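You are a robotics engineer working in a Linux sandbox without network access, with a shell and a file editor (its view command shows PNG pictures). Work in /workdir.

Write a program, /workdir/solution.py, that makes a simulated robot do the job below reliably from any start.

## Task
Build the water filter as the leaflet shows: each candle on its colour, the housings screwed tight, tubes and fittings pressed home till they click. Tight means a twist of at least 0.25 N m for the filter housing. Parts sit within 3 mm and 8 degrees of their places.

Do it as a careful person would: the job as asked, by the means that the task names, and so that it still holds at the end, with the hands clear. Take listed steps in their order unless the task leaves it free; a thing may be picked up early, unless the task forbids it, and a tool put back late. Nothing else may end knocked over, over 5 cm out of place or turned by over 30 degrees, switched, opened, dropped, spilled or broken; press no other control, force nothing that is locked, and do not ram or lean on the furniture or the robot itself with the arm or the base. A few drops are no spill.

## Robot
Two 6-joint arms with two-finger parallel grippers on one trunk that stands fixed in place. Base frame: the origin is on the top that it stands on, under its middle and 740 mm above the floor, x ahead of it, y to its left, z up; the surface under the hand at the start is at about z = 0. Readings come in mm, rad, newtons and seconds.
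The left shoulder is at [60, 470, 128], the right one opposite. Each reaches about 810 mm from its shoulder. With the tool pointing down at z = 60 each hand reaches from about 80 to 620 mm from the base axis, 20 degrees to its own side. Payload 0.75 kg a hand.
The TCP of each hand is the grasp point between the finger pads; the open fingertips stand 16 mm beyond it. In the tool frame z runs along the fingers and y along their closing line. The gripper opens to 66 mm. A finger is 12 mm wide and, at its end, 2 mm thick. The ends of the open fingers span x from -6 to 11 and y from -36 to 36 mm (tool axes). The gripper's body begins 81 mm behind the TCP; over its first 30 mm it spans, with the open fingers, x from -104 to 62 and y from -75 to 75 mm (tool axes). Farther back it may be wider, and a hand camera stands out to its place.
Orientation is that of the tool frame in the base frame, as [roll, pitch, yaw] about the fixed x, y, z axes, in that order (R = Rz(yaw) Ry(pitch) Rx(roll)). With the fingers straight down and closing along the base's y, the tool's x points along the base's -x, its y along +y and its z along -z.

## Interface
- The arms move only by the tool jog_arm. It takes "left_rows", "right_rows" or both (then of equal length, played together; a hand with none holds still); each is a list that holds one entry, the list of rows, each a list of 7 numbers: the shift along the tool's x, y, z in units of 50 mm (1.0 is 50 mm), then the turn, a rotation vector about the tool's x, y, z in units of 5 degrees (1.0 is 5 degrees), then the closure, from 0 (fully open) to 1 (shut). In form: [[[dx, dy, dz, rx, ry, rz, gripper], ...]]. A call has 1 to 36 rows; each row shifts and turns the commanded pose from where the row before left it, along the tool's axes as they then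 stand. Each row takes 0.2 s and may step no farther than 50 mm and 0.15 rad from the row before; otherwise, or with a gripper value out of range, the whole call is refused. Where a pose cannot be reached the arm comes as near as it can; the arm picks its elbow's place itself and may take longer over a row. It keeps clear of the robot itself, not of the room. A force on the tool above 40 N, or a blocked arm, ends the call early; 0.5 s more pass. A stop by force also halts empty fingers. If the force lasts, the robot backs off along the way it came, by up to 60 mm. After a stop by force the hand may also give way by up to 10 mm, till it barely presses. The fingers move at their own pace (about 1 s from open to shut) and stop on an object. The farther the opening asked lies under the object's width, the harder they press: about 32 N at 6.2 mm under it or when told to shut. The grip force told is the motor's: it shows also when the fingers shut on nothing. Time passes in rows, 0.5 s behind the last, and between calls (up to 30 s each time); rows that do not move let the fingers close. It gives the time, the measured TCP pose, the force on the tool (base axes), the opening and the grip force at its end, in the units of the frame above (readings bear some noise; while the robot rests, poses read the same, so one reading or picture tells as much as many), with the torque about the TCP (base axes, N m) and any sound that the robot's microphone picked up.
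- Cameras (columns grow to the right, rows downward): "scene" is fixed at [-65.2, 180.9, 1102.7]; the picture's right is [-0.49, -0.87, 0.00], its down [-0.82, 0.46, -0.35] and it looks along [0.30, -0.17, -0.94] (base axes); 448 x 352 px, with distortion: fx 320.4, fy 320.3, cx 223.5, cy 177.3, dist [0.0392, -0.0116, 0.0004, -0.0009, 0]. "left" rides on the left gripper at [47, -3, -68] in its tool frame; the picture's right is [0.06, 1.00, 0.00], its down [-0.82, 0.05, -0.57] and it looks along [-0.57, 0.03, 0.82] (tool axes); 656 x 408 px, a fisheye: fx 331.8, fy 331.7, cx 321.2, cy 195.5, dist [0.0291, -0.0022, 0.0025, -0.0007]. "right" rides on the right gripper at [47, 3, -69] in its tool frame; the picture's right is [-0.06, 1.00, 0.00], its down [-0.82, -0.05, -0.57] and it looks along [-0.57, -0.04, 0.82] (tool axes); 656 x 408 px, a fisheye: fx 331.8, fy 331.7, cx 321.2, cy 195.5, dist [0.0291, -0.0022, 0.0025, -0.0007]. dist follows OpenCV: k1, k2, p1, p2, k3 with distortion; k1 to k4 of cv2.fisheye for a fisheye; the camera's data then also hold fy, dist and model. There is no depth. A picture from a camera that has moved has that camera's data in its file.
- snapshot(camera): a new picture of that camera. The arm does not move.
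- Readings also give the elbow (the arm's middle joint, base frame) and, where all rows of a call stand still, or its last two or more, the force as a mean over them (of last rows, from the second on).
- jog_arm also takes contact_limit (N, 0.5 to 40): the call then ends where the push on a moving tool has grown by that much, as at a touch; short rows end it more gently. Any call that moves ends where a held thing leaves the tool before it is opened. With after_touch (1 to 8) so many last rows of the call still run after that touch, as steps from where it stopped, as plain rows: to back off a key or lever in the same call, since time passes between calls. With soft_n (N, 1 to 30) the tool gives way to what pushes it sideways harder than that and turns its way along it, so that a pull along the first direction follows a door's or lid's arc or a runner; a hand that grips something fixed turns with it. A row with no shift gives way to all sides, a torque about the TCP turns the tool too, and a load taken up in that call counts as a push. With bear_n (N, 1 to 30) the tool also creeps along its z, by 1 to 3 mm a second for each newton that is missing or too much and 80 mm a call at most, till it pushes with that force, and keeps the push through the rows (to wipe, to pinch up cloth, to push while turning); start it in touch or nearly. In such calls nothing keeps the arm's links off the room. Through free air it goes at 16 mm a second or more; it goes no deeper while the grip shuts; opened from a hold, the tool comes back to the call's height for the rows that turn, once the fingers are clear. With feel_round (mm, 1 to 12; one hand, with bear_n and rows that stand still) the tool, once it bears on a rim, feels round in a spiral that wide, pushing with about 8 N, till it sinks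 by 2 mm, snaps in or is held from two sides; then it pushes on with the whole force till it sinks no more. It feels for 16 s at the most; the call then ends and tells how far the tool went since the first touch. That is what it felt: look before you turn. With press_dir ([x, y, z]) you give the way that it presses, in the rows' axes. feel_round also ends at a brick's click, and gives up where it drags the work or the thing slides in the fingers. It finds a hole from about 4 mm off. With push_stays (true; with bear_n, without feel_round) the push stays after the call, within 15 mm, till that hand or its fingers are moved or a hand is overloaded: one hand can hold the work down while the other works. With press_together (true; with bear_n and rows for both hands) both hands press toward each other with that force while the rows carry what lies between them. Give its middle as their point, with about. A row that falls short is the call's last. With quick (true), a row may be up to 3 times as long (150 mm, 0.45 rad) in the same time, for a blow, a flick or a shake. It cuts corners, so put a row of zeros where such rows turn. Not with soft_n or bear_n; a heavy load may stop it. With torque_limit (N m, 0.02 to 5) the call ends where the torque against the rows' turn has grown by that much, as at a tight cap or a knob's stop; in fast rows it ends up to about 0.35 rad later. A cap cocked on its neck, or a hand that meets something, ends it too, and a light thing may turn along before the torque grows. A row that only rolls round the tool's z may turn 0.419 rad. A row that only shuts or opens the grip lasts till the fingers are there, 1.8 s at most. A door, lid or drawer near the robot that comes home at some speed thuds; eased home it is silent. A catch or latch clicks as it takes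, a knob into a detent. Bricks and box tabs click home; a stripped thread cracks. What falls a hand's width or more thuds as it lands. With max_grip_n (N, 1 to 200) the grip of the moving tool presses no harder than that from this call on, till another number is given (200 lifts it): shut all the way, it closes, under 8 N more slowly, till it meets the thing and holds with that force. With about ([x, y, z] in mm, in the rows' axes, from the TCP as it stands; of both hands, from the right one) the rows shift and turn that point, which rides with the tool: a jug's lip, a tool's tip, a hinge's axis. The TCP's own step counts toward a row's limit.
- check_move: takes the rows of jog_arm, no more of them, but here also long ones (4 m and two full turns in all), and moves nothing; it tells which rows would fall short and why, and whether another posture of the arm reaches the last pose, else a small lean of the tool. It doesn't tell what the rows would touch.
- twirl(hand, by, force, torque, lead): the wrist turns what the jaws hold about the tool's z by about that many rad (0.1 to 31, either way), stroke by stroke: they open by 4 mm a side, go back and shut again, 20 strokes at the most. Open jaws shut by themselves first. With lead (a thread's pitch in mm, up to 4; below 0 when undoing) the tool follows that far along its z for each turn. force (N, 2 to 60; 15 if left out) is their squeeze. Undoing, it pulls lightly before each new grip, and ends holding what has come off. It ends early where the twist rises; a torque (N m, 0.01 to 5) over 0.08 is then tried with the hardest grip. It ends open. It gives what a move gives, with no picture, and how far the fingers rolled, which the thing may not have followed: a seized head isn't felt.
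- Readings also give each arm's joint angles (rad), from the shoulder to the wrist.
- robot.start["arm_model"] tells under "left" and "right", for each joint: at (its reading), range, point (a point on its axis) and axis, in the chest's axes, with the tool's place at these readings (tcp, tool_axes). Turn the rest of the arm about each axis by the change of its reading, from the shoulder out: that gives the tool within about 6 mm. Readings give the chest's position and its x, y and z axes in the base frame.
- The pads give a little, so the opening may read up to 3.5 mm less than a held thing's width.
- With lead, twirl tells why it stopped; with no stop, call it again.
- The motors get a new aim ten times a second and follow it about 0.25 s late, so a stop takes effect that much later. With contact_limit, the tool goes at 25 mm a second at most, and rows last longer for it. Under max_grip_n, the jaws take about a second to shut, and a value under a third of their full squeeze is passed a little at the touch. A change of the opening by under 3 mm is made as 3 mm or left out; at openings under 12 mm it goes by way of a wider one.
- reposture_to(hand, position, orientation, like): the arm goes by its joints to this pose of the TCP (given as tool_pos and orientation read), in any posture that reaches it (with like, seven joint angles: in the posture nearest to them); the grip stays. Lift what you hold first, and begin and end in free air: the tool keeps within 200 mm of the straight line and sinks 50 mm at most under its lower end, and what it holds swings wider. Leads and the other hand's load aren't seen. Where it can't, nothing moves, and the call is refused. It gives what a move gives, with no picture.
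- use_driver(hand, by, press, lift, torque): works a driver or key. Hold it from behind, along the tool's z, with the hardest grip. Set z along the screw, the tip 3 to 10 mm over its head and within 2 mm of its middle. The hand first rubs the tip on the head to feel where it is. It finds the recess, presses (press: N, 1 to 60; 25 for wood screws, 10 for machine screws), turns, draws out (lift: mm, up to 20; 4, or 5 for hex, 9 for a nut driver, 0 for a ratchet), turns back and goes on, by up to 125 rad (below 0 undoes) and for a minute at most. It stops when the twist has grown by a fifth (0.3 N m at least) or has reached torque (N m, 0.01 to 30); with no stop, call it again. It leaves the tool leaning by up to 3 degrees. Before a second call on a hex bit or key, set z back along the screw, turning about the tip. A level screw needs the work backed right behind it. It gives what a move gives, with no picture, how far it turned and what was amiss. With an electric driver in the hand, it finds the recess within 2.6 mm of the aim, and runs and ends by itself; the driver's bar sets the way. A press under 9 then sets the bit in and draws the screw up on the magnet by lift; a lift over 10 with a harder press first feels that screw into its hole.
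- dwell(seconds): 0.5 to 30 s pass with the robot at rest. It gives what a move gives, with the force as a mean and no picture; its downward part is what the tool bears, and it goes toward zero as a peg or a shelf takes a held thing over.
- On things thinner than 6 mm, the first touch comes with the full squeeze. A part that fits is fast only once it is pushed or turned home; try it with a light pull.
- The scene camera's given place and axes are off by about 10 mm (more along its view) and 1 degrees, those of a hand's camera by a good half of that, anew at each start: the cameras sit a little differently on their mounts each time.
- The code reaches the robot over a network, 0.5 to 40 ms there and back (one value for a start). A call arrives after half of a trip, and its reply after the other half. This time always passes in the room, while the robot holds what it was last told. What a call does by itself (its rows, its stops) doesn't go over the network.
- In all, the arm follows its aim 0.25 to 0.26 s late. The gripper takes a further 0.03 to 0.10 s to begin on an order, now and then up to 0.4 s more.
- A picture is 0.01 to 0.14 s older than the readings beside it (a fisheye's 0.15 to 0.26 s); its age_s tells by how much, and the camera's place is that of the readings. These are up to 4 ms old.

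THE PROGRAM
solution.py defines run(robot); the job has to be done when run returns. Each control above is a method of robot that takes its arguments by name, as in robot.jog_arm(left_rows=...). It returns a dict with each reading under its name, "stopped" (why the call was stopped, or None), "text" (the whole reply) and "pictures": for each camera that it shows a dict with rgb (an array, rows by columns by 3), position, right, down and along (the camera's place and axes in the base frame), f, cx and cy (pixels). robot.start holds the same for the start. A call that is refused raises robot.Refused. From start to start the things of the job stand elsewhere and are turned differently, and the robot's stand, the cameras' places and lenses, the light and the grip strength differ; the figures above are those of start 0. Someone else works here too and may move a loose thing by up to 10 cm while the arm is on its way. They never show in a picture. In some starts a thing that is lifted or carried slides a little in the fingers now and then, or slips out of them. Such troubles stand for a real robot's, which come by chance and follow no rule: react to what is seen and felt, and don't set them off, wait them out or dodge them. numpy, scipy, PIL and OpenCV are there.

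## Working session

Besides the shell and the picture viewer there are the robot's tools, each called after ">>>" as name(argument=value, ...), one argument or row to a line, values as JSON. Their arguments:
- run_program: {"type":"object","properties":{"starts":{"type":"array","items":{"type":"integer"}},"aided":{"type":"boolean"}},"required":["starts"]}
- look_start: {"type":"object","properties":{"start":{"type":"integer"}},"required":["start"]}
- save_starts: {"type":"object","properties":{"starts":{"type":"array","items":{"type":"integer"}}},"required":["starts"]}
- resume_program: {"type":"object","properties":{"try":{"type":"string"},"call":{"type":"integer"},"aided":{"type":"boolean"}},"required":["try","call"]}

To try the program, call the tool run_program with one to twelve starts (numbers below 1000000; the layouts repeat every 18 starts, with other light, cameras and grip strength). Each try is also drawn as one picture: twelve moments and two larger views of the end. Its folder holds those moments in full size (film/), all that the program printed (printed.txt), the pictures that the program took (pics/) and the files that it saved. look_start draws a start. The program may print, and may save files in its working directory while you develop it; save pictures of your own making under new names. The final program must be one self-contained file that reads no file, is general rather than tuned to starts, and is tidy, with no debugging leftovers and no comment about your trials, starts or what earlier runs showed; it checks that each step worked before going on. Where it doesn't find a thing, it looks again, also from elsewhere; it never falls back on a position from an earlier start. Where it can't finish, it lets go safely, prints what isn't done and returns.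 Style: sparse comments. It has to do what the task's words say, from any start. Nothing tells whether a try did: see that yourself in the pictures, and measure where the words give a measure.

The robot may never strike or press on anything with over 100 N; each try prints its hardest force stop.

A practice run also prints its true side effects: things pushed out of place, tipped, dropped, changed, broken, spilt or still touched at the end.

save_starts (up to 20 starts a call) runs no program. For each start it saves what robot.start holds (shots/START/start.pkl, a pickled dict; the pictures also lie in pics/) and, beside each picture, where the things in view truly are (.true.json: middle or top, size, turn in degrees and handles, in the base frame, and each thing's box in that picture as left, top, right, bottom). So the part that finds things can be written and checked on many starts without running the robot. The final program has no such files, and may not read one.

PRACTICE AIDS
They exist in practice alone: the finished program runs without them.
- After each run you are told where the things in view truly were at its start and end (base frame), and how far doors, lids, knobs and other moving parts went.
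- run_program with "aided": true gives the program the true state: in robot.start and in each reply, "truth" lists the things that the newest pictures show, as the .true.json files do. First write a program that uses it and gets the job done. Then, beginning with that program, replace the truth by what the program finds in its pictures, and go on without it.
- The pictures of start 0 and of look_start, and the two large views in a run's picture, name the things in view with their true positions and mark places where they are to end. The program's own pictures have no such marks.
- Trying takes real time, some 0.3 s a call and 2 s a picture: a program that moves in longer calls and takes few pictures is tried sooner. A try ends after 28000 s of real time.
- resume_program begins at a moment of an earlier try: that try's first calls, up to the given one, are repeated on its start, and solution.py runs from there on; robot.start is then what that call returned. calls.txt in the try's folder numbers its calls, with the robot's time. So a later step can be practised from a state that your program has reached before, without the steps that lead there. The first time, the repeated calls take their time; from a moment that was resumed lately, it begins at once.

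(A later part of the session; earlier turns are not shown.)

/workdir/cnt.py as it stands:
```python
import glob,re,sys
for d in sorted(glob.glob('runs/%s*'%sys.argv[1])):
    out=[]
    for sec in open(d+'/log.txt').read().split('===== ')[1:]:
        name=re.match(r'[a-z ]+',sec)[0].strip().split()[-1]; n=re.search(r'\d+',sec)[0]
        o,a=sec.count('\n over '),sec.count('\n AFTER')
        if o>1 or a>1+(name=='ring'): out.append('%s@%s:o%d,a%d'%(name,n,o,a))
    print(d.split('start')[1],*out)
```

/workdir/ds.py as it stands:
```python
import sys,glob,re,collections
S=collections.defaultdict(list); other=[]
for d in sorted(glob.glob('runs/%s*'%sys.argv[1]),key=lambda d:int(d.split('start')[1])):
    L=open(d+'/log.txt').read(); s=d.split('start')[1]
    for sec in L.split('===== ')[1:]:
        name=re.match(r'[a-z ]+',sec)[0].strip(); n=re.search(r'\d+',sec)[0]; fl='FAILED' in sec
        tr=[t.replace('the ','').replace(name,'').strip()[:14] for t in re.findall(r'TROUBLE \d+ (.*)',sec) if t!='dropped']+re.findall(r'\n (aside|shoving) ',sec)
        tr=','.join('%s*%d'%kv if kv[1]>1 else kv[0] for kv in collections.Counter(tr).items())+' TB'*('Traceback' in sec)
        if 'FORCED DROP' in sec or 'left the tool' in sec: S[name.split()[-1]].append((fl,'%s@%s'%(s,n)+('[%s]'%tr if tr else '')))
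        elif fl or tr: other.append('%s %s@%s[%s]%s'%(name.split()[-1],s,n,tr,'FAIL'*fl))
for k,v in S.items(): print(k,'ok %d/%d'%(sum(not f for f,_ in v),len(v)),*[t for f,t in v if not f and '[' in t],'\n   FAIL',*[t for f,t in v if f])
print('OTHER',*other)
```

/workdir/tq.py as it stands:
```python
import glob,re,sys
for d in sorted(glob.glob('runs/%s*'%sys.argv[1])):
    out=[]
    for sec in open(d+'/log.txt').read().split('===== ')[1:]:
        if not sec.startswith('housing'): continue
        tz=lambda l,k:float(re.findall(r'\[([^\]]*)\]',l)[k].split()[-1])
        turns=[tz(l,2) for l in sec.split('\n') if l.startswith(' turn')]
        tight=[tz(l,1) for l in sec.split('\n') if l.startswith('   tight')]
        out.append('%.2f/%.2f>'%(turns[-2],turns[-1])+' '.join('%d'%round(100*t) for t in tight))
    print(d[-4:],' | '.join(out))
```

>>> run_program(
  starts=[1067,1150,1142,1147,1057,1069,1061,1022,1098,1145,1070,1032],
  aided=true,
)

```text
start 1067: the program ran to its end; ended at 1348 s after 967 calls; force stops 0; side effects: none; picture: runs/056_start1067/film.png
truly, at the start (base frame, mm): sealing ring middle [293.0, -440.0, 18.0], turned -84.0 degrees; sediment candle middle [453.0, -64.0, 38.0], turned -83.0 degrees; candle bung middle [252.0, -543.0, 14.0], turned -72.0 degrees; sealing ring middle [381.0, -430.0, 18.0], turned -84.0 degrees; carbon candle middle [429.0, 81.0, 38.0], turned -58.0 degrees; candle bung middle [307.0, -525.0, 14.0], turned -72.0 degrees; sealing ring middle [468.0, -420.0, 18.0], turned -84.0 degrees; mineral candle middle [437.0, -1.0, 38.0], turned -68.0 degrees; candle bung middle [362.0, -508.0, 14.0], turned -72.0 degrees; filter housing middle [424.0, -158.0, 50.0], turned -69.0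 degrees; filter housing middle [467.0, -248.0, 50.0], turned -95.0 degrees; filter housing middle [458.0, -341.0, 50.0], turned -94.0 degrees; link tube middle [285.0, 169.0, 32.0], turned -87.0 degrees; link tube middle [335.0, 171.0, 32.0], turned -87.0 degrees; inlet elbow middle [429.0, 159.0, 25.0], turned -87.0 degrees; pressure gauge middle [391.0, 199.0, 26.0], turned -87.0 degrees
truly, at the end (base frame, mm): sealing ring middle [317.0, -62.0, 32.0], turned -53.0 degrees; sediment candle middle [317.0, -61.0, 82.0], turned -99.0 degrees; candle bung middle [318.0, -61.0, 120.0], turned 172.0 degrees; sealing ring middle [326.0, -151.0, 32.0], turned -40.0 degrees; carbon candle middle [326.0, -151.0, 82.0], turned -84.0 degrees; candle bung middle [325.0, -151.0, 120.0], turned -125.0 degrees; sealing ring middle [335.0, -241.0, 32.0], turned -53.0 degrees; mineral candle middle [335.0, -240.0, 82.0], turned -81.0 degrees; candle bung middle [336.0, -240.0, 120.0], turned -96.0 degrees; filter housing middle [335.0, -241.0, 84.0], turned -66.0 degrees; filter housing middle [326.0, -151.0, 84.0], turned 146.0 degrees; filter housing middle [318.0, -62.0, 84.0], turned -89.0 degrees; link tube middle [264.0, -203.0, 57.0], turned -84.0 degrees; link tube middle [255.0, -114.0, 57.0], turned -84.0 degrees; inlet elbow middle [311.0, 3.0, 51.0], turned -84.0 degrees; pressure gauge middle [248.0, -38.0, 51.0], turned -84.0 degrees

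start 1150: the program ran to its end; ended at 1140 s after 861 calls; force stops 0; side effects: none; picture: runs/056_start1150/film.png
truly, at the start (base frame, mm): sealing ring middle [255.0, -443.0, 18.0], turned -91.0 degrees; sediment candle middle [393.0, -94.0, 38.0], turned -79.0 degrees; candle bung middle [245.0, -544.0, 14.0], turned -95.0 degrees; sealing ring middle [343.0, -444.0, 18.0], turned -91.0 degrees; carbon candle middle [472.0, -22.0, 38.0], turned -93.0 degrees; candle bung middle [303.0, -549.0, 14.0], turned -95.0 degrees; sealing ring middle [431.0, -446.0, 18.0], turned -91.0 degrees; mineral candle middle [405.0, -26.0, 38.0], turned -86.0 degrees; candle bung middle [361.0, -554.0, 14.0], turned -95.0 degrees; filter housing middle [465.0, -173.0, 50.0], turned -92.0 degrees; filter housing middle [482.0, -256.0, 50.0], turned -82.0 degrees; filter housing middle [456.0, -342.0, 50.0], turned -93.0 degrees; link tube middle [277.0, 146.0, 32.0], turned -93.0 degrees; link tube middle [327.0, 144.0, 32.0], turned -93.0 degrees; inlet elbow middle [419.0, 123.0, 25.0], turned -93.0 degrees; pressure gauge middle [385.0, 167.0, 26.0], turned -93.0 degrees
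truly, at the end (base frame, mm): sealing ring middle [313.0, -80.0, 32.0], turned -44.0 degrees; sediment candle middle [313.0, -80.0, 82.0], turned -58.0 degrees; candle bung middle [314.0, -79.0, 120.0], turned 15.0 degrees; sealing ring middle [320.0, -170.0, 32.0], turned -40.0 degrees; carbon candle middle [319.0, -169.0, 82.0], turned -89.0 degrees; candle bung middle [319.0, -169.0, 120.0], turned -77.0 degrees; sealing ring middle [327.0, -260.0, 32.0], turned -55.0 degrees; mineral candle middle [326.0, -259.0, 82.0], turned -112.0 degrees; candle bung middle [326.0, -259.0, 120.0], turned -121.0 degrees; filter housing middle [327.0, -260.0, 84.0], turned -93.0 degrees; filter housing middle [320.0, -170.0, 84.0], turned -94.0 degrees; filter housing middle [313.0, -80.0, 84.0], turned -66.0 degrees; link tube middle [256.0, -220.0, 57.0], turned -86.0 degrees; link tube middle [250.0, -131.0, 57.0], turned -85.0 degrees; inlet elbow middle [308.0, -15.0, 51.0], turned -83.0 degrees; pressure gauge middle [244.0, -55.0, 51.0], turned -84.0 degrees

start 1142: the program ran to its end; ended at 1232 s after 948 calls; force stops 0; side effects: none; picture: runs/056_start1142/film.png
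truly, at the start (base frame, mm): sealing ring middle [220.0, -461.0, 18.0], turned -91.0 degrees; sediment candle middle [408.0, -128.0, 38.0], turned -97.0 degrees; candle bung middle [168.0, -583.0, 14.0], turned -73.0 degrees; sealing ring middle [308.0, -462.0, 18.0], turned -91.0 degrees; carbon candle middle [391.0, 46.0, 38.0], turned -103.0 degrees; candle bung middle [224.0, -566.0, 14.0], turned -73.0 degrees; sealing ring middle [396.0, -464.0, 18.0], turned -91.0 degrees; mineral candle middle [415.0, -71.0, 38.0], turned -92.0 degrees; candle bung middle [279.0, -549.0, 14.0], turned -73.0 degrees; filter housing middle [401.0, -204.0, 50.0], turned -98.0 degrees; filter housing middle [404.0, -311.0, 50.0], turned -83.0 degrees; filter housing middle [404.0, -392.0, 50.0], turned -91.0 degrees; link tube middle [121.0, 56.0, 32.0], turned -71.0 degrees; link tube middle [168.0, 72.0, 32.0], turned -71.0 degrees; inlet elbow middle [261.0, 87.0, 25.0], turned -71.0 degrees; pressure gauge middle [214.0, 115.0, 26.0], turned -71.0 degrees
truly, at the end (base frame, mm): sealing ring middle [309.0, -101.0, 32.0], turned -46.0 degrees; sediment candle middle [308.0, -101.0, 82.0], turned -106.0 degrees; candle bung middle [308.0, -100.0, 120.0], turned -136.0 degrees; sealing ring middle [306.0, -191.0, 32.0], turned -47.0 degrees; carbon candle middle [306.0, -190.0, 82.0], turned -134.0 degrees; candle bung middle [306.0, -190.0, 120.0], turned -72.0 degrees; sealing ring middle [304.0, -281.0, 32.0], turned -93.0 degrees; mineral candle middle [304.0, -280.0, 82.0], turned -107.0 degrees; candle bung middle [305.0, -279.0, 120.0], turned -90.0 degrees; filter housing middle [304.0, -281.0, 84.0], turned -77.0 degrees; filter housing middle [306.0, -191.0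, 84.0], turned -117.0 degrees; filter housing middle [308.0, -101.0, 84.0], turned -82.0 degrees; link tube middle [238.0, -235.0, 57.0], turned -91.0 degrees; link tube middle [240.0, -145.0, 57.0], turned -91.0 degrees; inlet elbow middle [310.0, -36.0, 51.0], turned -92.0 degrees; pressure gauge middle [242.0, -69.0, 51.0], turned -91.0 degrees

start 1147: the program ran to its end; ended at 1389 s after 1074 calls; force stops 0; side effects: none; picture: runs/056_start1147/film.png
truly, at the start (base frame, mm): sealing ring middle [206.0, -471.0, 18.0], turned -91.0 degrees; sediment candle middle [385.0, -99.0, 38.0], turned -98.0 degrees; candle bung middle [195.0, -581.0, 14.0], turned -87.0 degrees; sealing ring middle [294.0, -472.0, 18.0], turned -91.0 degrees; carbon candle middle [456.0, -93.0, 38.0], turned -85.0 degrees; candle bung middle [253.0, -577.0, 14.0], turned -87.0 degrees; sealing ring middle [382.0, -473.0, 18.0], turned -91.0 degrees; mineral candle middle [391.0, -39.0, 38.0], turned -90.0 degrees; candle bung middle [311.0, -574.0, 14.0], turned -87.0 degrees; filter housing middle [419.0, -181.0, 50.0], turned -84.0 degrees; filter housing middle [396.0, -263.0, 50.0], turned -87.0 degrees; filter housing middle [444.0, -358.0, 50.0], turned -117.0 degrees; link tube middle [244.0, 128.0, 32.0], turned -95.0 degrees; link tube middle [294.0, 124.0, 32.0], turned -95.0 degrees; inlet elbow middle [385.0, 100.0, 25.0], turned -95.0 degrees; pressure gauge middle [353.0, 145.0, 26.0], turned -95.0 degrees
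truly, at the end (base frame, mm): sealing ring middle [286.0, -89.0, 32.0], turned -63.0 degrees; sediment candle middle [286.0, -89.0, 82.0], turned -91.0 degrees; candle bung middle [287.0, -89.0, 120.0], turned -177.0 degrees; sealing ring middle [290.0, -179.0, 32.0], turned -47.0 degrees; carbon candle middle [290.0, -179.0, 82.0], turned -82.0 degrees; candle bung middle [290.0, -179.0, 120.0], turned -70.0 degrees; sealing ring middle [294.0, -269.0, 32.0], turned -43.0 degrees; mineral candle middle [293.0, -269.0, 82.0], turned -105.0 degrees; candle bung middle [293.0, -269.0, 120.0], turned -106.0 degrees; filter housing middle [293.0, -269.0, 84.0], turned -72.0 degrees; filter housing middle [286.0, -89.0, 84.0], turned -79.0 degrees; filter housing middle [290.0, -179.0, 84.0], turned -90.0 degrees; link tube middle [225.0, -227.0, 57.0], turned -88.0 degrees; link tube middle [221.0, -137.0, 57.0], turned -88.0 degrees; inlet elbow middle [284.0, -24.0, 51.0], turned -87.0 degrees; pressure gauge middle [218.0, -62.0, 51.0], turned -87.0 degrees

start 1057: the program ran to its end; ended at 1261 s after 962 calls; force stops 0; side effects: none; picture: runs/056_start1057/film.png
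truly, at the start (base frame, mm): sealing ring middle [207.0, -471.0, 18.0], turned -91.0 degrees; sediment candle middle [385.0, -99.0, 38.0], turned -98.0 degrees; candle bung middle [195.0, -581.0, 14.0], turned -87.0 degrees; sealing ring middle [295.0, -472.0, 18.0], turned -91.0 degrees; carbon candle middle [456.0, -93.0, 38.0], turned -85.0 degrees; candle bung middle [253.0, -577.0, 14.0], turned -87.0 degrees; sealing ring middle [383.0, -473.0, 18.0], turned -91.0 degrees; mineral candle middle [391.0, -39.0, 38.0], turned -90.0 degrees; candle bung middle [311.0, -574.0, 14.0], turned -87.0 degrees; filter housing middle [419.0, -181.0, 50.0], turned -84.0 degrees; filter housing middle [397.0, -263.0, 50.0], turned -87.0 degrees; filter housing middle [444.0, -358.0, 50.0], turned -117.0 degrees; link tube middle [244.0, 128.0, 32.0], turned -95.0 degrees; link tube middle [294.0, 124.0, 32.0], turned -95.0 degrees; inlet elbow middle [385.0, 100.0, 25.0], turned -95.0 degrees; pressure gauge middle [353.0, 145.0, 26.0], turned -95.0 degrees
truly, at the end (base frame, mm): sealing ring middle [286.0, -89.0, 32.0], turned -54.0 degrees; sediment candle middle [286.0, -90.0, 82.0], turned -91.0 degrees; candle bung middle [285.0, -90.0, 120.0], turned -178.0 degrees; sealing ring middle [290.0, -179.0, 32.0], turned -44.0 degrees; carbon candle middle [290.0, -179.0, 82.0], turned -75.0 degrees; candle bung middle [290.0, -179.0, 120.0], turned -74.0 degrees; sealing ring middle [294.0, -269.0, 32.0], turned -33.0 degrees; mineral candle middle [293.0, -269.0, 82.0], turned -136.0 degrees; candle bung middle [294.0, -269.0, 120.0], turned -113.0 degrees; filter housing middle [294.0, -269.0, 84.0], turned -69.0 degrees; filter housing middle [286.0, -89.0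, 84.0], turned -63.0 degrees; filter housing middle [290.0, -179.0, 84.0], turned -90.0 degrees; link tube middle [225.0, -228.0, 57.0], turned -88.0 degrees; link tube middle [221.0, -138.0, 57.0], turned -87.0 degrees; inlet elbow middle [283.0, -24.0, 51.0], turned -88.0 degrees; pressure gauge middle [218.0, -62.0, 51.0], turned -87.0 degrees

start 1069: the program ran to its end; ended at 1199 s after 906 calls; force stops 0; side effects: none; picture: runs/056_start1069/film.png
truly, at the start (base frame, mm): sealing ring middle [255.0, -472.0, 18.0], turned -94.0 degrees; sediment candle middle [434.0, -120.0, 38.0], turned -97.0 degrees; candle bung middle [235.0, -553.0, 14.0], turned -91.0 degrees; sealing ring middle [343.0, -479.0, 18.0], turned -94.0 degrees; carbon candle middle [416.0, 15.0, 38.0], turned -101.0 degrees; candle bung middle [293.0, -554.0, 14.0], turned -91.0 degrees; sealing ring middle [430.0, -485.0, 18.0], turned -94.0 degrees; mineral candle middle [420.0, -56.0, 38.0], turned -114.0 degrees; candle bung middle [351.0, -555.0, 14.0], turned -91.0 degrees; filter housing middle [431.0, -192.0, 50.0], turned -86.0 degrees; filter housing middle [428.0, -268.0, 50.0], turned -92.0 degrees; filter housing middle [404.0, -389.0, 50.0], turned -119.0 degrees; link tube middle [272.0, 102.0, 32.0], turned -88.0 degrees; link tube middle [322.0, 104.0, 32.0], turned -88.0 degrees; inlet elbow middle [416.0, 91.0, 25.0], turned -88.0 degrees; pressure gauge middle [378.0, 132.0, 26.0], turned -88.0 degrees
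truly, at the end (base frame, mm): sealing ring middle [304.0, -88.0, 32.0], turned -35.0 degrees; sediment candle middle [304.0, -88.0, 82.0], turned -115.0 degrees; candle bung middle [304.0, -87.0, 120.0], turned 0.0 degrees; sealing ring middle [304.0, -178.0, 32.0], turned -42.0 degrees; carbon candle middle [305.0, -178.0, 82.0], turned -111.0 degrees; candle bung middle [305.0, -179.0, 120.0], turned -74.0 degrees; sealing ring middle [305.0, -269.0, 32.0], turned -60.0 degrees; mineral candle middle [305.0, -268.0, 82.0], turned -112.0 degrees; candle bung middle [305.0, -269.0, 120.0], turned -88.0 degrees; filter housing middle [305.0, -268.0, 84.0], turned -88.0 degrees; filter housing middle [304.0, -178.0, 84.0], turned -99.0 degrees; filter housing middle [303.0, -88.0, 84.0], turned -70.0 degrees; link tube middle [238.0, -225.0, 57.0], turned -90.0 degrees; link tube middle [237.0, -135.0, 57.0], turned -90.0 degrees; inlet elbow middle [303.0, -23.0, 51.0], turned -89.0 degrees; pressure gauge middle [236.0, -59.0, 51.0], turned -89.0 degrees

start 1061: the program ran to its end; ended at 1231 s after 976 calls; force stops 0; side effects: none; picture: runs/056_start1061/film.png
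truly, at the start (base frame, mm): sealing ring middle [287.0, -469.0, 18.0], turned -91.0 degrees; sediment candle middle [381.0, -118.0, 38.0], turned -94.0 degrees; candle bung middle [228.0, -582.0, 14.0], turned -74.0 degrees; sealing ring middle [375.0, -470.0, 18.0], turned -91.0 degrees; carbon candle middle [280.0, 29.0, 38.0], turned -111.0 degrees; candle bung middle [283.0, -566.0, 14.0], turned -74.0 degrees; sealing ring middle [463.0, -471.0, 18.0], turned -91.0 degrees; mineral candle middle [410.0, -55.0, 38.0], turned -81.0 degrees; candle bung middle [339.0, -549.0, 14.0], turned -74.0 degrees; filter housing middle [405.0, -196.0, 50.0], turned -84.0 degrees; filter housing middle [401.0, -295.0, 50.0], turned -96.0 degrees; filter housing middle [416.0, -381.0, 50.0], turned -88.0 degrees; link tube middle [289.0, 118.0, 32.0], turned -83.0 degrees; link tube middle [339.0, 124.0, 32.0], turned -83.0 degrees; inlet elbow middle [433.0, 118.0, 25.0], turned -83.0 degrees; pressure gauge middle [392.0, 156.0, 26.0], turned -83.0 degrees
truly, at the end (base frame, mm): sealing ring middle [304.0, -98.0, 32.0], turned -50.0 degrees; sediment candle middle [303.0, -99.0, 82.0], turned -99.0 degrees; candle bung middle [303.0, -99.0, 120.0], turned 2.0 degrees; sealing ring middle [307.0, -189.0, 32.0], turned -27.0 degrees; carbon candle middle [307.0, -189.0, 82.0], turned -138.0 degrees; candle bung middle [307.0, -188.0, 120.0], turned -90.0 degrees; sealing ring middle [310.0, -279.0, 32.0], turned -56.0 degrees; mineral candle middle [309.0, -278.0, 82.0], turned -74.0 degrees; candle bung middle [309.0, -279.0, 120.0], turned -102.0 degrees; filter housing middle [310.0, -279.0, 84.0], turned -86.0 degrees; filter housing middle [307.0, -189.0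, 84.0], turned -85.0 degrees; filter housing middle [304.0, -99.0, 84.0], turned -77.0 degrees; link tube middle [241.0, -237.0, 57.0], turned -89.0 degrees; link tube middle [238.0, -147.0, 57.0], turned -87.0 degrees; inlet elbow middle [302.0, -34.0, 51.0], turned -89.0 degrees; pressure gauge middle [236.0, -71.0, 51.0], turned -90.0 degrees

start 1022: the program ran to its end; ended at 1216 s after 888 calls; force stops 0; side effects: none; picture: runs/056_start1022/film.png
truly, at the start (base frame, mm): sealing ring middle [361.0, -456.0, 18.0], turned -86.0 degrees; sediment candle middle [405.0, -112.0, 38.0], turned -89.0 degrees; candle bung middle [199.0, -556.0, 14.0], turned -90.0 degrees; sealing ring middle [448.0, -449.0, 18.0], turned -86.0 degrees; carbon candle middle [446.0, -37.0, 38.0], turned -56.0 degrees; candle bung middle [257.0, -556.0, 14.0], turned -90.0 degrees; sealing ring middle [536.0, -443.0, 18.0], turned -86.0 degrees; mineral candle middle [460.0, -101.0, 38.0], turned -77.0 degrees; candle bung middle [315.0, -557.0, 14.0], turned -90.0 degrees; filter housing middle [412.0, -184.0, 50.0], turned -108.0 degrees; filter housing middle [436.0, -280.0, 50.0], turned -101.0 degrees; filter housing middle [440.0, -359.0, 50.0], turned -89.0 degrees; link tube middle [122.0, 101.0, 32.0], turned -95.0 degrees; link tube middle [171.0, 96.0, 32.0], turned -95.0 degrees; inlet elbow middle [263.0, 72.0, 25.0], turned -95.0 degrees; pressure gauge middle [230.0, 117.0, 26.0], turned -95.0 degrees
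truly, at the end (base frame, mm): sealing ring middle [311.0, -83.0, 32.0], turned -30.0 degrees; sediment candle middle [311.0, -84.0, 82.0], turned -86.0 degrees; candle bung middle [311.0, -83.0, 120.0], turned -163.0 degrees; sealing ring middle [314.0, -174.0, 32.0], turned -43.0 degrees; carbon candle middle [313.0, -174.0, 82.0], turned -83.0 degrees; candle bung middle [312.0, -174.0, 120.0], turned -118.0 degrees; sealing ring middle [316.0, -263.0, 32.0], turned -72.0 degrees; mineral candle middle [315.0, -264.0, 82.0], turned -73.0 degrees; candle bung middle [314.0, -264.0, 120.0], turned -117.0 degrees; filter housing middle [316.0, -263.0, 84.0], turned -99.0 degrees; filter housing middle [313.0, -173.0, 84.0], turned -92.0 degrees; filter housing middle [311.0, -83.0, 84.0], turned -77.0 degrees; link tube middle [247.0, -219.0, 57.0], turned 91.0 degrees; link tube middle [245.0, -131.0, 57.0], turned -89.0 degrees; inlet elbow middle [309.0, -18.0, 51.0], turned -86.0 degrees; pressure gauge middle [243.0, -55.0, 51.0], turned -88.0 degrees

start 1098: the program ran to its end; ended at 1192 s after 905 calls; force stops 0; side effects: none; picture: runs/056_start1098/film.png
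truly, at the start (base frame, mm): sealing ring middle [234.0, -460.0, 18.0], turned -86.0 degrees; sediment candle middle [420.0, -96.0, 38.0], turned -89.0 degrees; candle bung middle [254.0, -550.0, 14.0], turned -95.0 degrees; sealing ring middle [322.0, -454.0, 18.0], turned -86.0 degrees; carbon candle middle [335.0, 37.0, 38.0], turned -95.0 degrees; candle bung middle [312.0, -555.0, 14.0], turned -95.0 degrees; sealing ring middle [410.0, -448.0, 18.0], turned -86.0 degrees; mineral candle middle [388.0, -42.0, 38.0], turned -80.0 degrees; candle bung middle [370.0, -560.0, 14.0], turned -95.0 degrees; filter housing middle [407.0, -197.0, 50.0], turned -83.0 degrees; filter housing middle [408.0, -272.0, 50.0], turned -85.0 degrees; filter housing middle [414.0, -374.0, 50.0], turned -91.0 degrees; link tube middle [216.0, 143.0, 32.0], turned -93.0 degrees; link tube middle [266.0, 140.0, 32.0], turned -93.0 degrees; inlet elbow middle [358.0, 119.0, 25.0], turned -93.0 degrees; pressure gauge middle [324.0, 163.0, 26.0], turned -93.0 degrees
truly, at the end (base frame, mm): sealing ring middle [307.0, -82.0, 32.0], turned -42.0 degrees; sediment candle middle [307.0, -82.0, 82.0], turned -101.0 degrees; candle bung middle [307.0, -83.0, 120.0], turned -3.0 degrees; sealing ring middle [312.0, -172.0, 32.0], turned -46.0 degrees; carbon candle middle [312.0, -171.0, 82.0], turned -106.0 degrees; candle bung middle [312.0, -171.0, 120.0], turned -93.0 degrees; sealing ring middle [316.0, -261.0, 32.0], turned 108.0 degrees; mineral candle middle [316.0, -261.0, 82.0], turned -92.0 degrees; candle bung middle [316.0, -261.0, 120.0], turned -114.0 degrees; filter housing middle [316.0, -261.0, 84.0], turned -55.0 degrees; filter housing middle [312.0, -171.0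, 84.0], turned -119.0 degrees; filter housing middle [308.0, -82.0, 84.0], turned -52.0 degrees; link tube middle [247.0, -220.0, 57.0], turned -87.0 degrees; link tube middle [243.0, -130.0, 57.0], turned -88.0 degrees; inlet elbow middle [305.0, -17.0, 51.0], turned -88.0 degrees; pressure gauge middle [239.0, -55.0, 51.0], turned -87.0 degrees

start 1145: the program ran to its end; ended at 1216 s after 880 calls; force stops 0; side effects: none; picture: runs/056_start1145/film.png
truly, at the start (base frame, mm): sealing ring middle [240.0, -486.0, 18.0], turned -89.0 degrees; sediment candle middle [408.0, -134.0, 38.0], turned -90.0 degrees; candle bung middle [245.0, -592.0, 14.0], turned -73.0 degrees; sealing ring middle [328.0, -484.0, 18.0], turned -89.0 degrees; carbon candle middle [451.0, 17.0, 38.0], turned -80.0 degrees; candle bung middle [301.0, -575.0, 14.0], turned -73.0 degrees; sealing ring middle [416.0, -482.0, 18.0], turned -89.0 degrees; mineral candle middle [418.0, -57.0, 38.0], turned -98.0 degrees; candle bung middle [356.0, -559.0, 14.0], turned -73.0 degrees; filter housing middle [418.0, -217.0, 50.0], turned -81.0 degrees; filter housing middle [419.0, -302.0, 50.0], turned -75.0 degrees; filter housing middle [395.0, -400.0, 50.0], turned -87.0 degrees; link tube middle [230.0, 117.0, 32.0], turned -87.0 degrees; link tube middle [280.0, 120.0, 32.0], turned -87.0 degrees; inlet elbow middle [373.0, 109.0, 25.0], turned -87.0 degrees; pressure gauge middle [335.0, 149.0, 26.0], turned -87.0 degrees
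truly, at the end (base frame, mm): sealing ring middle [295.0, -107.0, 32.0], turned -32.0 degrees; sediment candle middle [295.0, -107.0, 82.0], turned -87.0 degrees; candle bung middle [295.0, -106.0, 120.0], turned -147.0 degrees; sealing ring middle [297.0, -197.0, 32.0], turned -24.0 degrees; carbon candle middle [297.0, -196.0, 82.0], turned -93.0 degrees; candle bung middle [297.0, -197.0, 120.0], turned -88.0 degrees; sealing ring middle [299.0, -287.0, 32.0], turned -35.0 degrees; mineral candle middle [299.0, -286.0, 82.0], turned -112.0 degrees; candle bung middle [300.0, -286.0, 120.0], turned -103.0 degrees; filter housing middle [299.0, -287.0, 84.0], turned -112.0 degrees; filter housing middle [297.0, -197.0, 84.0], turned -135.0 degrees; filter housing middle [295.0, -107.0, 84.0], turned -62.0 degrees; link tube middle [231.0, -244.0, 57.0], turned -89.0 degrees; link tube middle [229.0, -154.0, 57.0], turned -90.0 degrees; inlet elbow middle [294.0, -42.0, 51.0], turned -88.0 degrees; pressure gauge middle [228.0, -78.0, 51.0], turned -88.0 degrees

start 1070: the program ran to its end; ended at 1313 s after 1005 calls; force stops 0; side effects: none; picture: runs/056_start1070/film.png
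truly, at the start (base frame, mm): sealing ring middle [220.0, -461.0, 18.0], turned -91.0 degrees; sediment candle middle [408.0, -128.0, 38.0], turned -97.0 degrees; candle bung middle [168.0, -583.0, 14.0], turned -73.0 degrees; sealing ring middle [308.0, -462.0, 18.0], turned -91.0 degrees; carbon candle middle [391.0, 46.0, 38.0], turned -103.0 degrees; candle bung middle [224.0, -566.0, 14.0], turned -73.0 degrees; sealing ring middle [396.0, -464.0, 18.0], turned -91.0 degrees; mineral candle middle [415.0, -71.0, 38.0], turned -92.0 degrees; candle bung middle [279.0, -549.0, 14.0], turned -73.0 degrees; filter housing middle [401.0, -204.0, 50.0], turned -98.0 degrees; filter housing middle [404.0, -311.0, 50.0], turned -83.0 degrees; filter housing middle [404.0, -392.0, 50.0], turned -91.0 degrees; link tube middle [121.0, 56.0, 32.0], turned -71.0 degrees; link tube middle [168.0, 72.0, 32.0], turned -71.0 degrees; inlet elbow middle [261.0, 87.0, 25.0], turned -71.0 degrees; pressure gauge middle [214.0, 115.0, 26.0], turned -71.0 degrees
truly, at the end (base frame, mm): sealing ring middle [306.0, -103.0, 32.0], turned -60.0 degrees; sediment candle middle [307.0, -103.0, 82.0], turned -109.0 degrees; candle bung middle [307.0, -104.0, 120.0], turned -134.0 degrees; sealing ring middle [306.0, -193.0, 32.0], turned -27.0 degrees; carbon candle middle [306.0, -192.0, 82.0], turned -133.0 degrees; candle bung middle [306.0, -193.0, 120.0], turned -89.0 degrees; sealing ring middle [305.0, -283.0, 32.0], turned -87.0 degrees; mineral candle middle [305.0, -282.0, 82.0], turned -109.0 degrees; candle bung middle [305.0, -282.0, 120.0], turned -103.0 degrees; filter housing middle [305.0, -283.0, 84.0], turned -88.0 degrees; filter housing middle [306.0,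 -193.0, 84.0], turned -59.0 degrees; filter housing middle [306.0, -103.0, 84.0], turned -97.0 degrees; link tube middle [238.0, -238.0, 57.0], turned -91.0 degrees; link tube middle [239.0, -148.0, 57.0], turned -91.0 degrees; inlet elbow middle [307.0, -38.0, 51.0], turned -91.0 degrees; pressure gauge middle [240.0, -72.0, 51.0], turned -91.0 degrees

start 1032: the program ran to its end; ended at 1213 s after 927 calls; force stops 0; side effects: none; picture: runs/056_start1032/film.png
truly, at the start (base frame, mm): sealing ring middle [277.0, -460.0, 18.0], turned -84.0 degrees; sediment candle middle [381.0, -113.0, 38.0], turned -82.0 degrees; candle bung middle [191.0, -537.0, 14.0], turned -84.0 degrees; sealing ring middle [365.0, -451.0, 18.0], turned -84.0 degrees; carbon candle middle [374.0, 44.0, 38.0], turned -123.0 degrees; candle bung middle [248.0, -531.0, 14.0], turned -84.0 degrees; sealing ring middle [452.0, -443.0, 18.0], turned -84.0 degrees; mineral candle middle [390.0, -42.0, 38.0], turned -73.0 degrees; candle bung middle [306.0, -525.0, 14.0], turned -84.0 degrees; filter housing middle [410.0, -183.0, 50.0], turned -83.0 degrees; filter housing middle [412.0, -263.0, 50.0], turned -90.0 degrees; filter housing middle [417.0, -367.0, 50.0], turned -79.0 degrees; link tube middle [84.0, 80.0, 32.0], turned -91.0 degrees; link tube middle [134.0, 79.0, 32.0], turned -91.0 degrees; inlet elbow middle [227.0, 62.0, 25.0], turned -91.0 degrees; pressure gauge middle [191.0, 104.0, 26.0], turned -91.0 degrees
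truly, at the end (base frame, mm): sealing ring middle [292.0, -81.0, 32.0], turned -11.0 degrees; sediment candle middle [292.0, -81.0, 82.0], turned -90.0 degrees; candle bung middle [292.0, -81.0, 120.0], turned 56.0 degrees; sealing ring middle [299.0, -171.0, 32.0], turned -54.0 degrees; carbon candle middle [299.0, -171.0, 82.0], turned -150.0 degrees; candle bung middle [299.0, -170.0, 120.0], turned -91.0 degrees; sealing ring middle [306.0, -261.0, 32.0], turned -26.0 degrees; mineral candle middle [306.0, -260.0, 82.0], turned -84.0 degrees; candle bung middle [307.0, -259.0, 120.0], turned -107.0 degrees; filter housing middle [306.0, -260.0, 84.0], turned -104.0 degrees; filter housing middle [299.0, -170.0, 84.0], turned -122.0 degrees; filter housing middle [292.0, -81.0, 84.0], turned -32.0 degrees; link tube middle [236.0, -221.0, 57.0], turned -85.0 degrees; link tube middle [229.0, -132.0, 57.0], turned -85.0 degrees; inlet elbow middle [287.0, -16.0, 51.0], turned -86.0 degrees; pressure gauge middle [223.0, -56.0, 51.0], turned -86.0 degrees
```

```bash
cd /workdir; python3 ds.py 056 | cut -c1-200 | head -60; python3 tq.py 056 | cut -c1-220 | head -50; python3 cnt.py 056 | cut -c1-200 | head -40; tail -n 2 runs/056_*/printed.txt | cut -c1-200
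```

```text
candle ok 1/1 1057@291[right arm was ] 
   FAIL
OTHER spout 1067@806[hand does not ]
1022 0.18/-0.30>15 36 38 49 56 57 49 49 51 69 | 0.15/-0.19>24 65 | 0.16/-0.23>11 41 71
1032 0.15/-0.18>12 37 49 49 54 56 52 62 | 0.19/-0.40>32 55 77 | 0.13/-0.38>13 56 66
1057 0.18/-0.02>23 47 72 | 0.12/-0.11>24 47 71 | 0.16/-0.40>0 34 42 48 52 65
1061 0.15/-0.25>26 43 51 62 | 0.17/-0.03>7 29 63 | 0.22/0.00>19 37 56 61
1067 0.15/-0.17>24 34 34 45 51 51 56 64 | 0.20/-0.05>21 41 64 | 0.20/-0.24>20 61
1069 0.11/-0.14>26 53 61 | 0.02/-0.17>29 43 63 | 0.20/-0.06>3 41 52 63
1070 0.21/-0.13>11 33 63 | 0.14/-0.08>10 35 45 46 41 49 74 | 0.19/-0.71>2 29 89
1098 0.19/-0.20>5 47 51 56 41 41 59 63 | 0.20/-0.12>27 40 46 51 53 50 61 | 0.12/-0.21>21 41 59 70
1142 0.19/-0.08>21 60 70 | 0.15/-0.15>29 45 60 48 43 43 46 49 65 | 0.16/-0.04>29 53 66
1145 -0.12/-0.55>24 39 43 48 57 50 49 52 51 57 58 57 15 41 56 58 64 | 0.17/-0.22>7 32 53 62 | 0.09/-0.17>14 34 72
1147 0.16/-0.20>17 56 69 | 0.20/-0.16>29 38 46 65 | 0.14/-0.18>-8 48 48 57 55 68
1150 0.11/-0.18>18 41 58 63 | 0.10/-0.04>19 37 55 68 | 0.16/-0.15>12 37 70
1022 ring@64:o0,a4
1032 ring@64:o0,a4
1057 ring@73:o0,a3
1061 ring@64:o0,a4 bung@340:o3,a1
1067 ring@64:o0,a3 spout@892:o2,a1
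1069
1070 ring@64:o0,a3 ring@161:o0,a3
1098
1142 ring@101:o0,a3
1145
1147 ring@64:o0,a6 ring@191:o0,a3 ring@261:o0,a3
1150
==> runs/056_start1022/printed.txt <==

==> runs/056_start1032/printed.txt <==

==> runs/056_start1057/printed.txt <==

==> runs/056_start1061/printed.txt <==

==> runs/056_start1067/printed.txt <==

==> runs/056_start1069/printed.txt <==

==> runs/056_start1070/printed.txt <==

==> runs/056_start1098/printed.txt <==

==> runs/056_start1142/printed.txt <==

==> runs/056_start1145/printed.txt <==

==> runs/056_start1147/printed.txt <==

==> runs/056_start1150/printed.txt <==
```

```bash
cd /workdir && ls runs/056_start1145 && cat sec.py && grep -n -E " turn|tight" runs/056_start1145/log.txt | cut -c1-200 | head -34; tail -n 3 runs/056_*/log.txt | cut -c1-160
```

```text
calls.pkl
calls.txt
film
film.png
log.txt
p0004.pkl
p0007.pkl
p0010.pkl
p0013.pkl
p0016.pkl
p0019.pkl
p0022.pkl
p0025.pkl
p0028.pkl
p0031.pkl
p0034.pkl
p0037.pkl
p0040.pkl
p0044.pkl
p0047.pkl
p0050.pkl
p0053.pkl
p0056.pkl
p0059.pkl
p0062.pkl
p0067.pkl
p0072.pkl
p0075.pkl
p0082.pkl
p0094.pkl
p0098.pkl
p0101.pkl
p0104.pkl
p0111.pkl
p0124.pkl
p0128.pkl
p0131.pkl
p0134.pkl
p0143.pkl
p0156.pkl
p0160.pkl
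p0163.pkl
p0166.pkl
p0174.pkl
p0184.pkl
p0194.pkl
p0198.pkl
p0201.pkl
p0204.pkl
p0215.pkl
p0220.pkl
p0231.pkl
p0235.pkl
p0238.pkl
p0241.pkl
p0248.pkl
p0254.pkl
p0264.pkl
p0268.pkl
p0273.pkl
p0278.pkl
p0281.pkl
p0288.pkl
p0293.pkl
p0304.pkl
p0308.pkl
p0311.pkl
p0314.pkl
p0321.pkl
p0326.pkl
p0337.pkl
p0341.pkl
p0344.pkl
p0347.pkl
p0357.pkl
p0364.pkl
p0375.pkl
p0379.pkl
p0382.pkl
p0385.pkl
p0392.pkl
p0398.pkl
p0487.pkl
p0491.pkl
p0494.pkl
p0497.pkl
p0504.pkl
p0511.pkl
p0572.pkl
p0576.pkl
p0579.pkl
p0582.pkl
p0589.pkl
p0596.pkl
p0660.pkl
p0664.pkl
p0667.pkl
p0670.pkl
p0677.pkl
p0683.pkl
p0695.pkl
p0698.pkl
p0701.pkl
p0710.pkl
p0715.pkl
p0728.pkl
p0731.pkl
p0734.pkl
p0741.pkl
p0751.pkl
p0765.pkl
p0768.pkl
p0771.pkl
p0780.pkl
p0784.pkl
p0787.pkl
p0793.pkl
p0796.pkl
p0799.pkl
p0802.pkl
p0809.pkl
p0816.pkl
p0828.pkl
p0831.pkl
p0837.pkl
p0849.pkl
p0852.pkl
p0855.pkl
p0862.pkl
p0867.pkl
pics
printed.txt
s0064.pkl
s0095.pkl
s0125.pkl
s0157.pkl
s0195.pkl
s0232.pkl
s0265.pkl
s0305.pkl
s0338.pkl
s0376.pkl
s0488.pkl
s0573.pkl
s0661.pkl
s0692.pkl
s0724.pkl
s0760.pkl
s0824.pkl
s0846.pkl
s0875.pkl
solution.py
import sys,glob,re
for a in sys.argv[1:]:
    s,n=a.split('@'); L=open(sorted(glob.glob('runs/*_start'+s))[-1]+'/log.txt').read()
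    sec=[x for x in L.split('===== ')[1:] if int(re.search(r'\d+',x)[0])<=int(n)][-1]
    t='\n'.join(l for l in sec.split('\n') if not l.startswith((' sought',' head [',' spare',' track','   tight',' turn',' down',' width')) and 'check_move' not in l)
    t=re.sub(r'(\d\.\d)\d+',r'\1',t); t=re.sub(r' +',' ',t).replace('.0,',',').replace('.0]',']')
    print('==',s,t)
197: turn 410 137 [ -4.02   1.5   -0.05  -1.1    0.22 136.44] [-5.5 -5.3 -0.2] [0.4  0.   0.21] TRUE [296.0, -106.0] z[42.0, 142.0] tilt 0 yaw -166.0
198: turn 415 273 [ -3.82   1.4    0.52  -0.63   0.03 135.92] [1.7 6.  1.9] [-0.7   0.16  0.21] TRUE [296.0, -106.0] z[41.0, 141.0] tilt 0 yaw 56.0
199: turn 422 410 [ -2.44   0.18   0.49  -0.34  -0.25 136.84] [5.  6.3 4.2] [-0.4   0.01  0.12] TRUE [295.0, -106.0] z[40.0, 140.0] tilt 0 yaw -81.0
200: turn 426 547 [ -2.95   0.55  -0.55  -0.08  -0.59 136.61] [ 3.7 10.9 -0.1] [-0.72  0.09  0.17] TRUE [296.0, -106.0] z[39.0, 139.0] tilt 0 yaw 143.0
201: turn 432 683 [ -2.96   0.05   0.01  -0.55   0.41 136.5 ] [-7.5 -9.4 -0.3] [ 0.72 -0.14  0.15] TRUE [296.0, -106.0] z[37.0, 138.0] tilt 0 yaw 6.0
202: turn 437 819 [ -3.73   2.33   0.77  -0.62  -0.53 135.81] [ 0.5  5.7 -0.7] [-0.62  0.02  0.19] TRUE [295.0, -106.0] z[37.0, 137.0] tilt 0 yaw -130.0
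203: turn 442 956 [ -3.9    2.22   2.04  -0.5    0.14 135.7 ] [2.  4.6 0.9] [-0.65  0.12  0.14] TRUE [295.0, -106.0] z[35.0, 135.0] tilt 0 yaw 93.0
204: turn 449 1093 [ -2.71   0.23   2.6   -0.54  -1.12 136.1 ] [-2.3 -0.6  3.6] [-0.65  0.32  0.08] TRUE [297.0, -106.0] z[34.0, 134.0] tilt 0 yaw -43.0
206: turn 456 1107 [ 0.69  0.46  0.77  0.34  0.04 14.57] [-1.9 -2.7 -0.5] [ 0.25 -0.17 -0.12] TRUE [296.0, -106.0] z[34.0, 134.0] tilt 0 yaw -58.0
207:   tight [ 0.63  0.55  0.77  0.34  0.04 14.51] [0.13 0.07 0.24] [ 0.3 -0.1  6.9] TRUE [296.0, -106.0] z[34.0, 134.0] tilt 0 yaw -58.0
208:   tight [ 0.63  0.55  0.77  0.34  0.04 14.8 ] [0.1  0.17 0.39] [-0.1 -0.5  6.7] TRUE [296.0, -106.0] z[34.0, 134.0] tilt 0 yaw -59.0
209:   tight [ 0.63  0.55  0.77  0.32  0.16 15.43] [0.09 0.24 0.43] [ 0.9 -0.6  7.4] TRUE [296.0, -106.0] z[34.0, 134.0] tilt 0 yaw -59.0
210:   tight [ 0.58  0.63  0.77  0.32  0.16 16.  ] [0.09 0.29 0.48] [ 1.2 -0.1  7.5] TRUE [296.0, -106.0] z[34.0, 134.0] tilt 0 yaw -60.0
211:   tight [ 0.66  0.69  0.77  0.43  0.19 16.74] [0.08 0.38 0.57] [1.  0.1 7.8] TRUE [296.0, -106.0] z[34.0, 134.0] tilt 0 yaw -61.0
212:   tight [ 0.82  0.8   0.87  0.32  0.12 17.6 ] [0.02 0.07 0.5 ] [ 2.9  1.6 10.1] TRUE [296.0, -106.0] z[34.0, 134.0] tilt 0 yaw -61.0
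213:   tight [ 0.9   0.86  0.87  0.32  0.12 18.06] [0.02 0.03 0.49] [ 3.2  1.5 10. ] TRUE [296.0, -106.0] z[34.0, 134.0] tilt 0 yaw -61.0
214:   tight [ 1.26  0.88  1.07  0.3   0.24 18.92] [0.02 0.06 0.52] [ 2.4  1.8 10.2] TRUE [296.0, -106.0] z[34.0, 134.0] tilt 0 yaw -61.0
215:   tight [ 1.59  1.11  1.07  0.18  0.23 19.84] [-0.02  0.08  0.51] [2.2 1.4 9. ] TRUE [296.0, -106.0] z[34.0, 134.0] tilt 0 yaw -62.0
216:   tight [ 1.91  1.34  0.97  0.16  0.35 20.41] [0.05 0.12 0.57] [1.5 1.  8.6] TRUE [296.0, -106.0] z[34.0, 134.0] tilt 0 yaw -62.0
217:   tight [ 2.15  1.52  1.07  0.04  0.33 21.21] [0.04 0.06 0.58] [1.5 0.7 8.8] TRUE [296.0, -106.0] z[34.0, 134.0] tilt 0 yaw -62.0
218:   tight [ 2.23  1.58  0.97 -0.03  0.38 22.13] [ 0.01 -0.01  0.57] [0.5 0.2 8.1] TRUE [296.0, -106.0] z[34.0, 134.0] tilt 0 yaw -62.0
220: turn 476 1109 [ 0.88 -0.14 -0.13  0.15  0.11  1.04] [0.  0.7 1. ] [ 0.31 -0.54 -0.55] TRUE [296.0, -106.0] z[34.0, 134.0] tilt 0 yaw -62.0
221:   tight [ 0.88 -0.14 -0.13  0.15  0.11  0.93] [0.06 0.07 0.15] [-4.4 -6.3  7.5] TRUE [296.0, -106.0] z[34.0, 134.0] tilt 0 yaw -62.0
222:   tight [ 0.88 -0.14 -0.13  0.15  0.11  1.04] [0.05 0.09 0.41] [-3.  -6.7  7.5] TRUE [296.0, -106.0] z[34.0, 134.0] tilt 0 yaw -62.0
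223:   tight [ 0.96 -0.08 -0.33  0.2   0.23  1.73] [0.07 0.05 0.56] [-3.3 -6.   6.9] TRUE [296.0, -106.0] z[34.0, 134.0] tilt 0 yaw -62.0
224:   tight [ 1.18 -0.04 -0.32  0.2   0.35  2.53] [-0.12  0.08  0.58] [-3.3 -6.4  7.3] TRUE [296.0, -106.0] z[34.0, 134.0] tilt 0 yaw -62.0
225:   tight [ 1.26  0.01 -0.22  0.19  0.35  3.22] [0.   0.03 0.64] [-4.4 -6.6  8. ] TRUE [296.0, -106.0] z[34.0, 134.0] tilt 0 yaw -62.0
243: turn 518 137 [  0.07  -0.25  -0.     0.44  -0.09 136.3 ] [ 2.8  2.9 -1.2] [-0.36  0.12  0.15] TRUE [298.0, -196.0] z[42.0, 143.0] tilt 0 yaw 151.0
244: turn 523 273 [  0.13  -0.55   0.96   0.4    0.18 136.41] [-1.  -3.1  0.4] [0.12 0.13 0.13] TRUE [298.0, -196.0] z[41.0, 141.0] tilt 0 yaw 14.0
245: turn 530 410 [ -0.34  -0.12   0.91  -0.35   0.49 136.7 ] [-1.8 -2.8  0.6] [ 0.46 -0.19  0.16] TRUE [298.0, -196.0] z[40.0, 140.0] tilt 0 yaw -124.0
246: turn 535 547 [ -0.07   0.24   0.27  -0.35  -0.87 136.3 ] [ 4.5  2.8 -0.5] [-0.16 -0.14  0.17] TRUE [298.0, -196.0] z[39.0, 139.0] tilt 0 yaw 98.0
247: turn 540 684 [  0.72  -1.02   2.24   0.59  -0.31 135.79] [-1.  -4.7  1.1] [-0.72 -0.01  0.23] TRUE [298.0, -196.0] z[38.0, 138.0] tilt 0 yaw -38.0
248: turn 545 820 [  0.57  -0.76   1.21   0.26   0.24 136.42] [ 1.2 -0.1  1.7] [0.23 0.19 0.09] TRUE [298.0, -196.0] z[37.0, 137.0] tilt 0 yaw -175.0
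249: turn 550 957 [ -0.4    0.88   1.06   0.38  -0.45 136.59] [2.5 5.8 0. ] [-0.55  0.29  0.13] TRUE [298.0, -196.0] z[36.0, 136.0] tilt 0 yaw 48.0
==> runs/056_start1022/log.txt <==
 AFTER snap 882 
STATE 883
END 888 1215.6

==> runs/056_start1032/log.txt <==
 AFTER snap 921 
STATE 922
END 927 1212.8

==> runs/056_start1057/log.txt <==
 AFTER snap 956 
STATE 957
END 962 1260.8

==> runs/056_start1061/log.txt <==
 AFTER snap 970 
STATE 971
END 976 1230.8

==> runs/056_start1067/log.txt <==
 AFTER snap 961 
STATE 962
END 967 1347.6

==> runs/056_start1069/log.txt <==
 AFTER snap 899 
STATE 900
END 906 1198.8

==> runs/056_start1070/log.txt <==
 AFTER snap 999 
STATE 1000
END 1005 1313.2

==> runs/056_start1098/log.txt <==
 AFTER snap 899 
STATE 900
END 905 1191.8

==> runs/056_start1142/log.txt <==
 AFTER snap 942 
STATE 943
END 948 1231.8

==> runs/056_start1145/log.txt <==
 AFTER snap 874 
STATE 875
END 880 1215.6

==> runs/056_start1147/log.txt <==
 AFTER snap 1068 
STATE 1069
END 1074 1388.9

==> runs/056_start1150/log.txt <==
 AFTER snap 855 
STATE 856
END 861 1140.2
```

```bash
cd /workdir && python3 sec.py 1067@806 | cut -c1-200 | head -60; cat dev.py | head -80
```

```text
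== 1067 fetch spout 806
 plan left 14 lean 42 from [ 0.6 -0.0 -0.7] to [ 0.3 0.5 -0.7] 8
 at [ 0.8 0.1 -0.4 0.1 0.3 -0] [ 2.4 -0.3 -3.1]
 confirm 829 [-2.8 -2.5 -0.2 -2.3 0.7 -1.7] 93 116
 plan right 15 lean 49 from [ 0.5 0.4 -0.6] to [-0.6 0.3 -0.6] 8
 at [-4.8 0.3 -2.4 0.9 0.3 -0.2] [ 1.9 4.3 -0.3]
 TROUBLE 841 the hand does not get to the spout



CALLS=[]
import sys, pickle, traceback, time
np.set_printoptions(precision=2, suppress=True, linewidth=200)
_log = open('log.txt', 'w')
def log(*a, **k):
    print(*a, file=_log, **k); _log.flush()
def dg(T):
    x = to_vec(T); return np.r_[x[:3], np.degrees(x[3:])]
class Spy:
    def __init__(s, robot, n=0):
        s._r = robot; s.n = n; s.start = robot.start; s.Refused = robot.Refused; s.truth = None; s.t = 0
    def __getattr__(s, name):
        f = getattr(s._r, name)
        def call(**kw):
            r = f(**kw); s.n += 1; s.truth = r.get('truth') or s.truth; s.t = r.get('t', s.t)
            if name=='jog_arm': CALLS.append((s.n,sys._getframe(2).f_code.co_name,sys._getframe(3).f_code.co_name,kw,{k:v for k,v in r.items() if k=='t' or k=='stopped' or k.startswith(list(kw)[0][:4])}))
            extra = [l for l in r['text'].split('\n') if not l.startswith(('left', 'right', 'chest', 't:', 'taken', 'stops so far', 'stopped in', 'hardest press', 'head pan'))]
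            if extra or r.get('stopped'): log('   #%d t=%.0f' % (s.n, s.t), name, (r.get('stopped') or '').split('; the comm')[0], extra)
            return r
        return call
_look = Arm.look
PICS = []
def _dlook(self, *a, **k):
    p = _look(self, *a, **k)
    n = self.robot.n
    pickle.dump(dict(data=p.data, tool=p.tool, mount=p.mount, width=p.width, q=p.q, side=self.side, truth=self.robot.truth), open('p%04d.pkl' % n, 'wb'))
    p.n = n
    return p
Arm.look = _dlook
STATE = None
def save_state(J):
    arms = {a.side: {k: getattr(a, k) for k in ('offsets', 'base', 'slack', 'mount', 'closure', 'axes', 'points', 'zero', 'limits', 'home', 'side', 'cast')} for a in (J.right, J.left)}
    room = {k: v for k, v in vars(J.room).items() if k != 'parts'}
    parts = [{k: v for k, v in vars(p).items() if k not in ('kind', 'model')} for p in J.room.parts]
    pickle.dump((J.robot.n, arms, room, parts), open('s%04d.pkl' % J.robot.n, 'wb')); log('STATE', J.robot.n); pickle.dump(CALLS,open('calls.pkl','wb'))
def checkpoint(J):
    J.right.jog(J.right.still(1)); save_state(J)
def begin(robot):
    if STATE is None:
        J = Job(Spy(robot)); J.prepare(); checkpoint(J); return J
    import base64
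    n, arms, room, parts = pickle.loads(base64.b64decode(STATE)); robot = Spy(robot, n)
    init = Arm.__init__
    def restore(a, robot, side):
        a.robot = robot; a.heard = ''; vars(a).update(arms[side]); a.read(robot.start)
    Arm.__init__ = restore; J = Job(robot); Arm.__init__ = init
    vars(J.room).update(room)
    for p, d in zip(J.room.parts, parts): vars(p).update(d); p.kind = KINDS[p.name]
    J.loads[J.right] = next((p for p in J.room.parts if p.hold is not None), None); J.busy = J.left if J.left.tool[1, 3] < 350 else J.right
    return J
TN={'cream candle':'sediment','black candle':'carbon','green candle':'mineral'}
def nt(J,name,T):
    name=getattr(name,'name',name); name=TN.get(name,name)
    ts=[t for t in J.robot.truth or [] if name in t['name']]
    if ts:
        t=min(ts,key=lambda t:np.linalg.norm(np.array(t['centre'][:2])-T[:2,3])); return 'TRUE %s z%s tilt %s yaw %s'%(t['centre'][:2],t['foot_top_z'],t['tilt'],t['yaw'])
    return ''
def noway(room,arm,goal,part):
    pickle.dump((arm.side,arm.q,arm.width,goal,part and (part.name,part.hold),room.posts(part)),open('w%04d.pkl'%arm.robot.n,'wb')); return arm.robot.n
```

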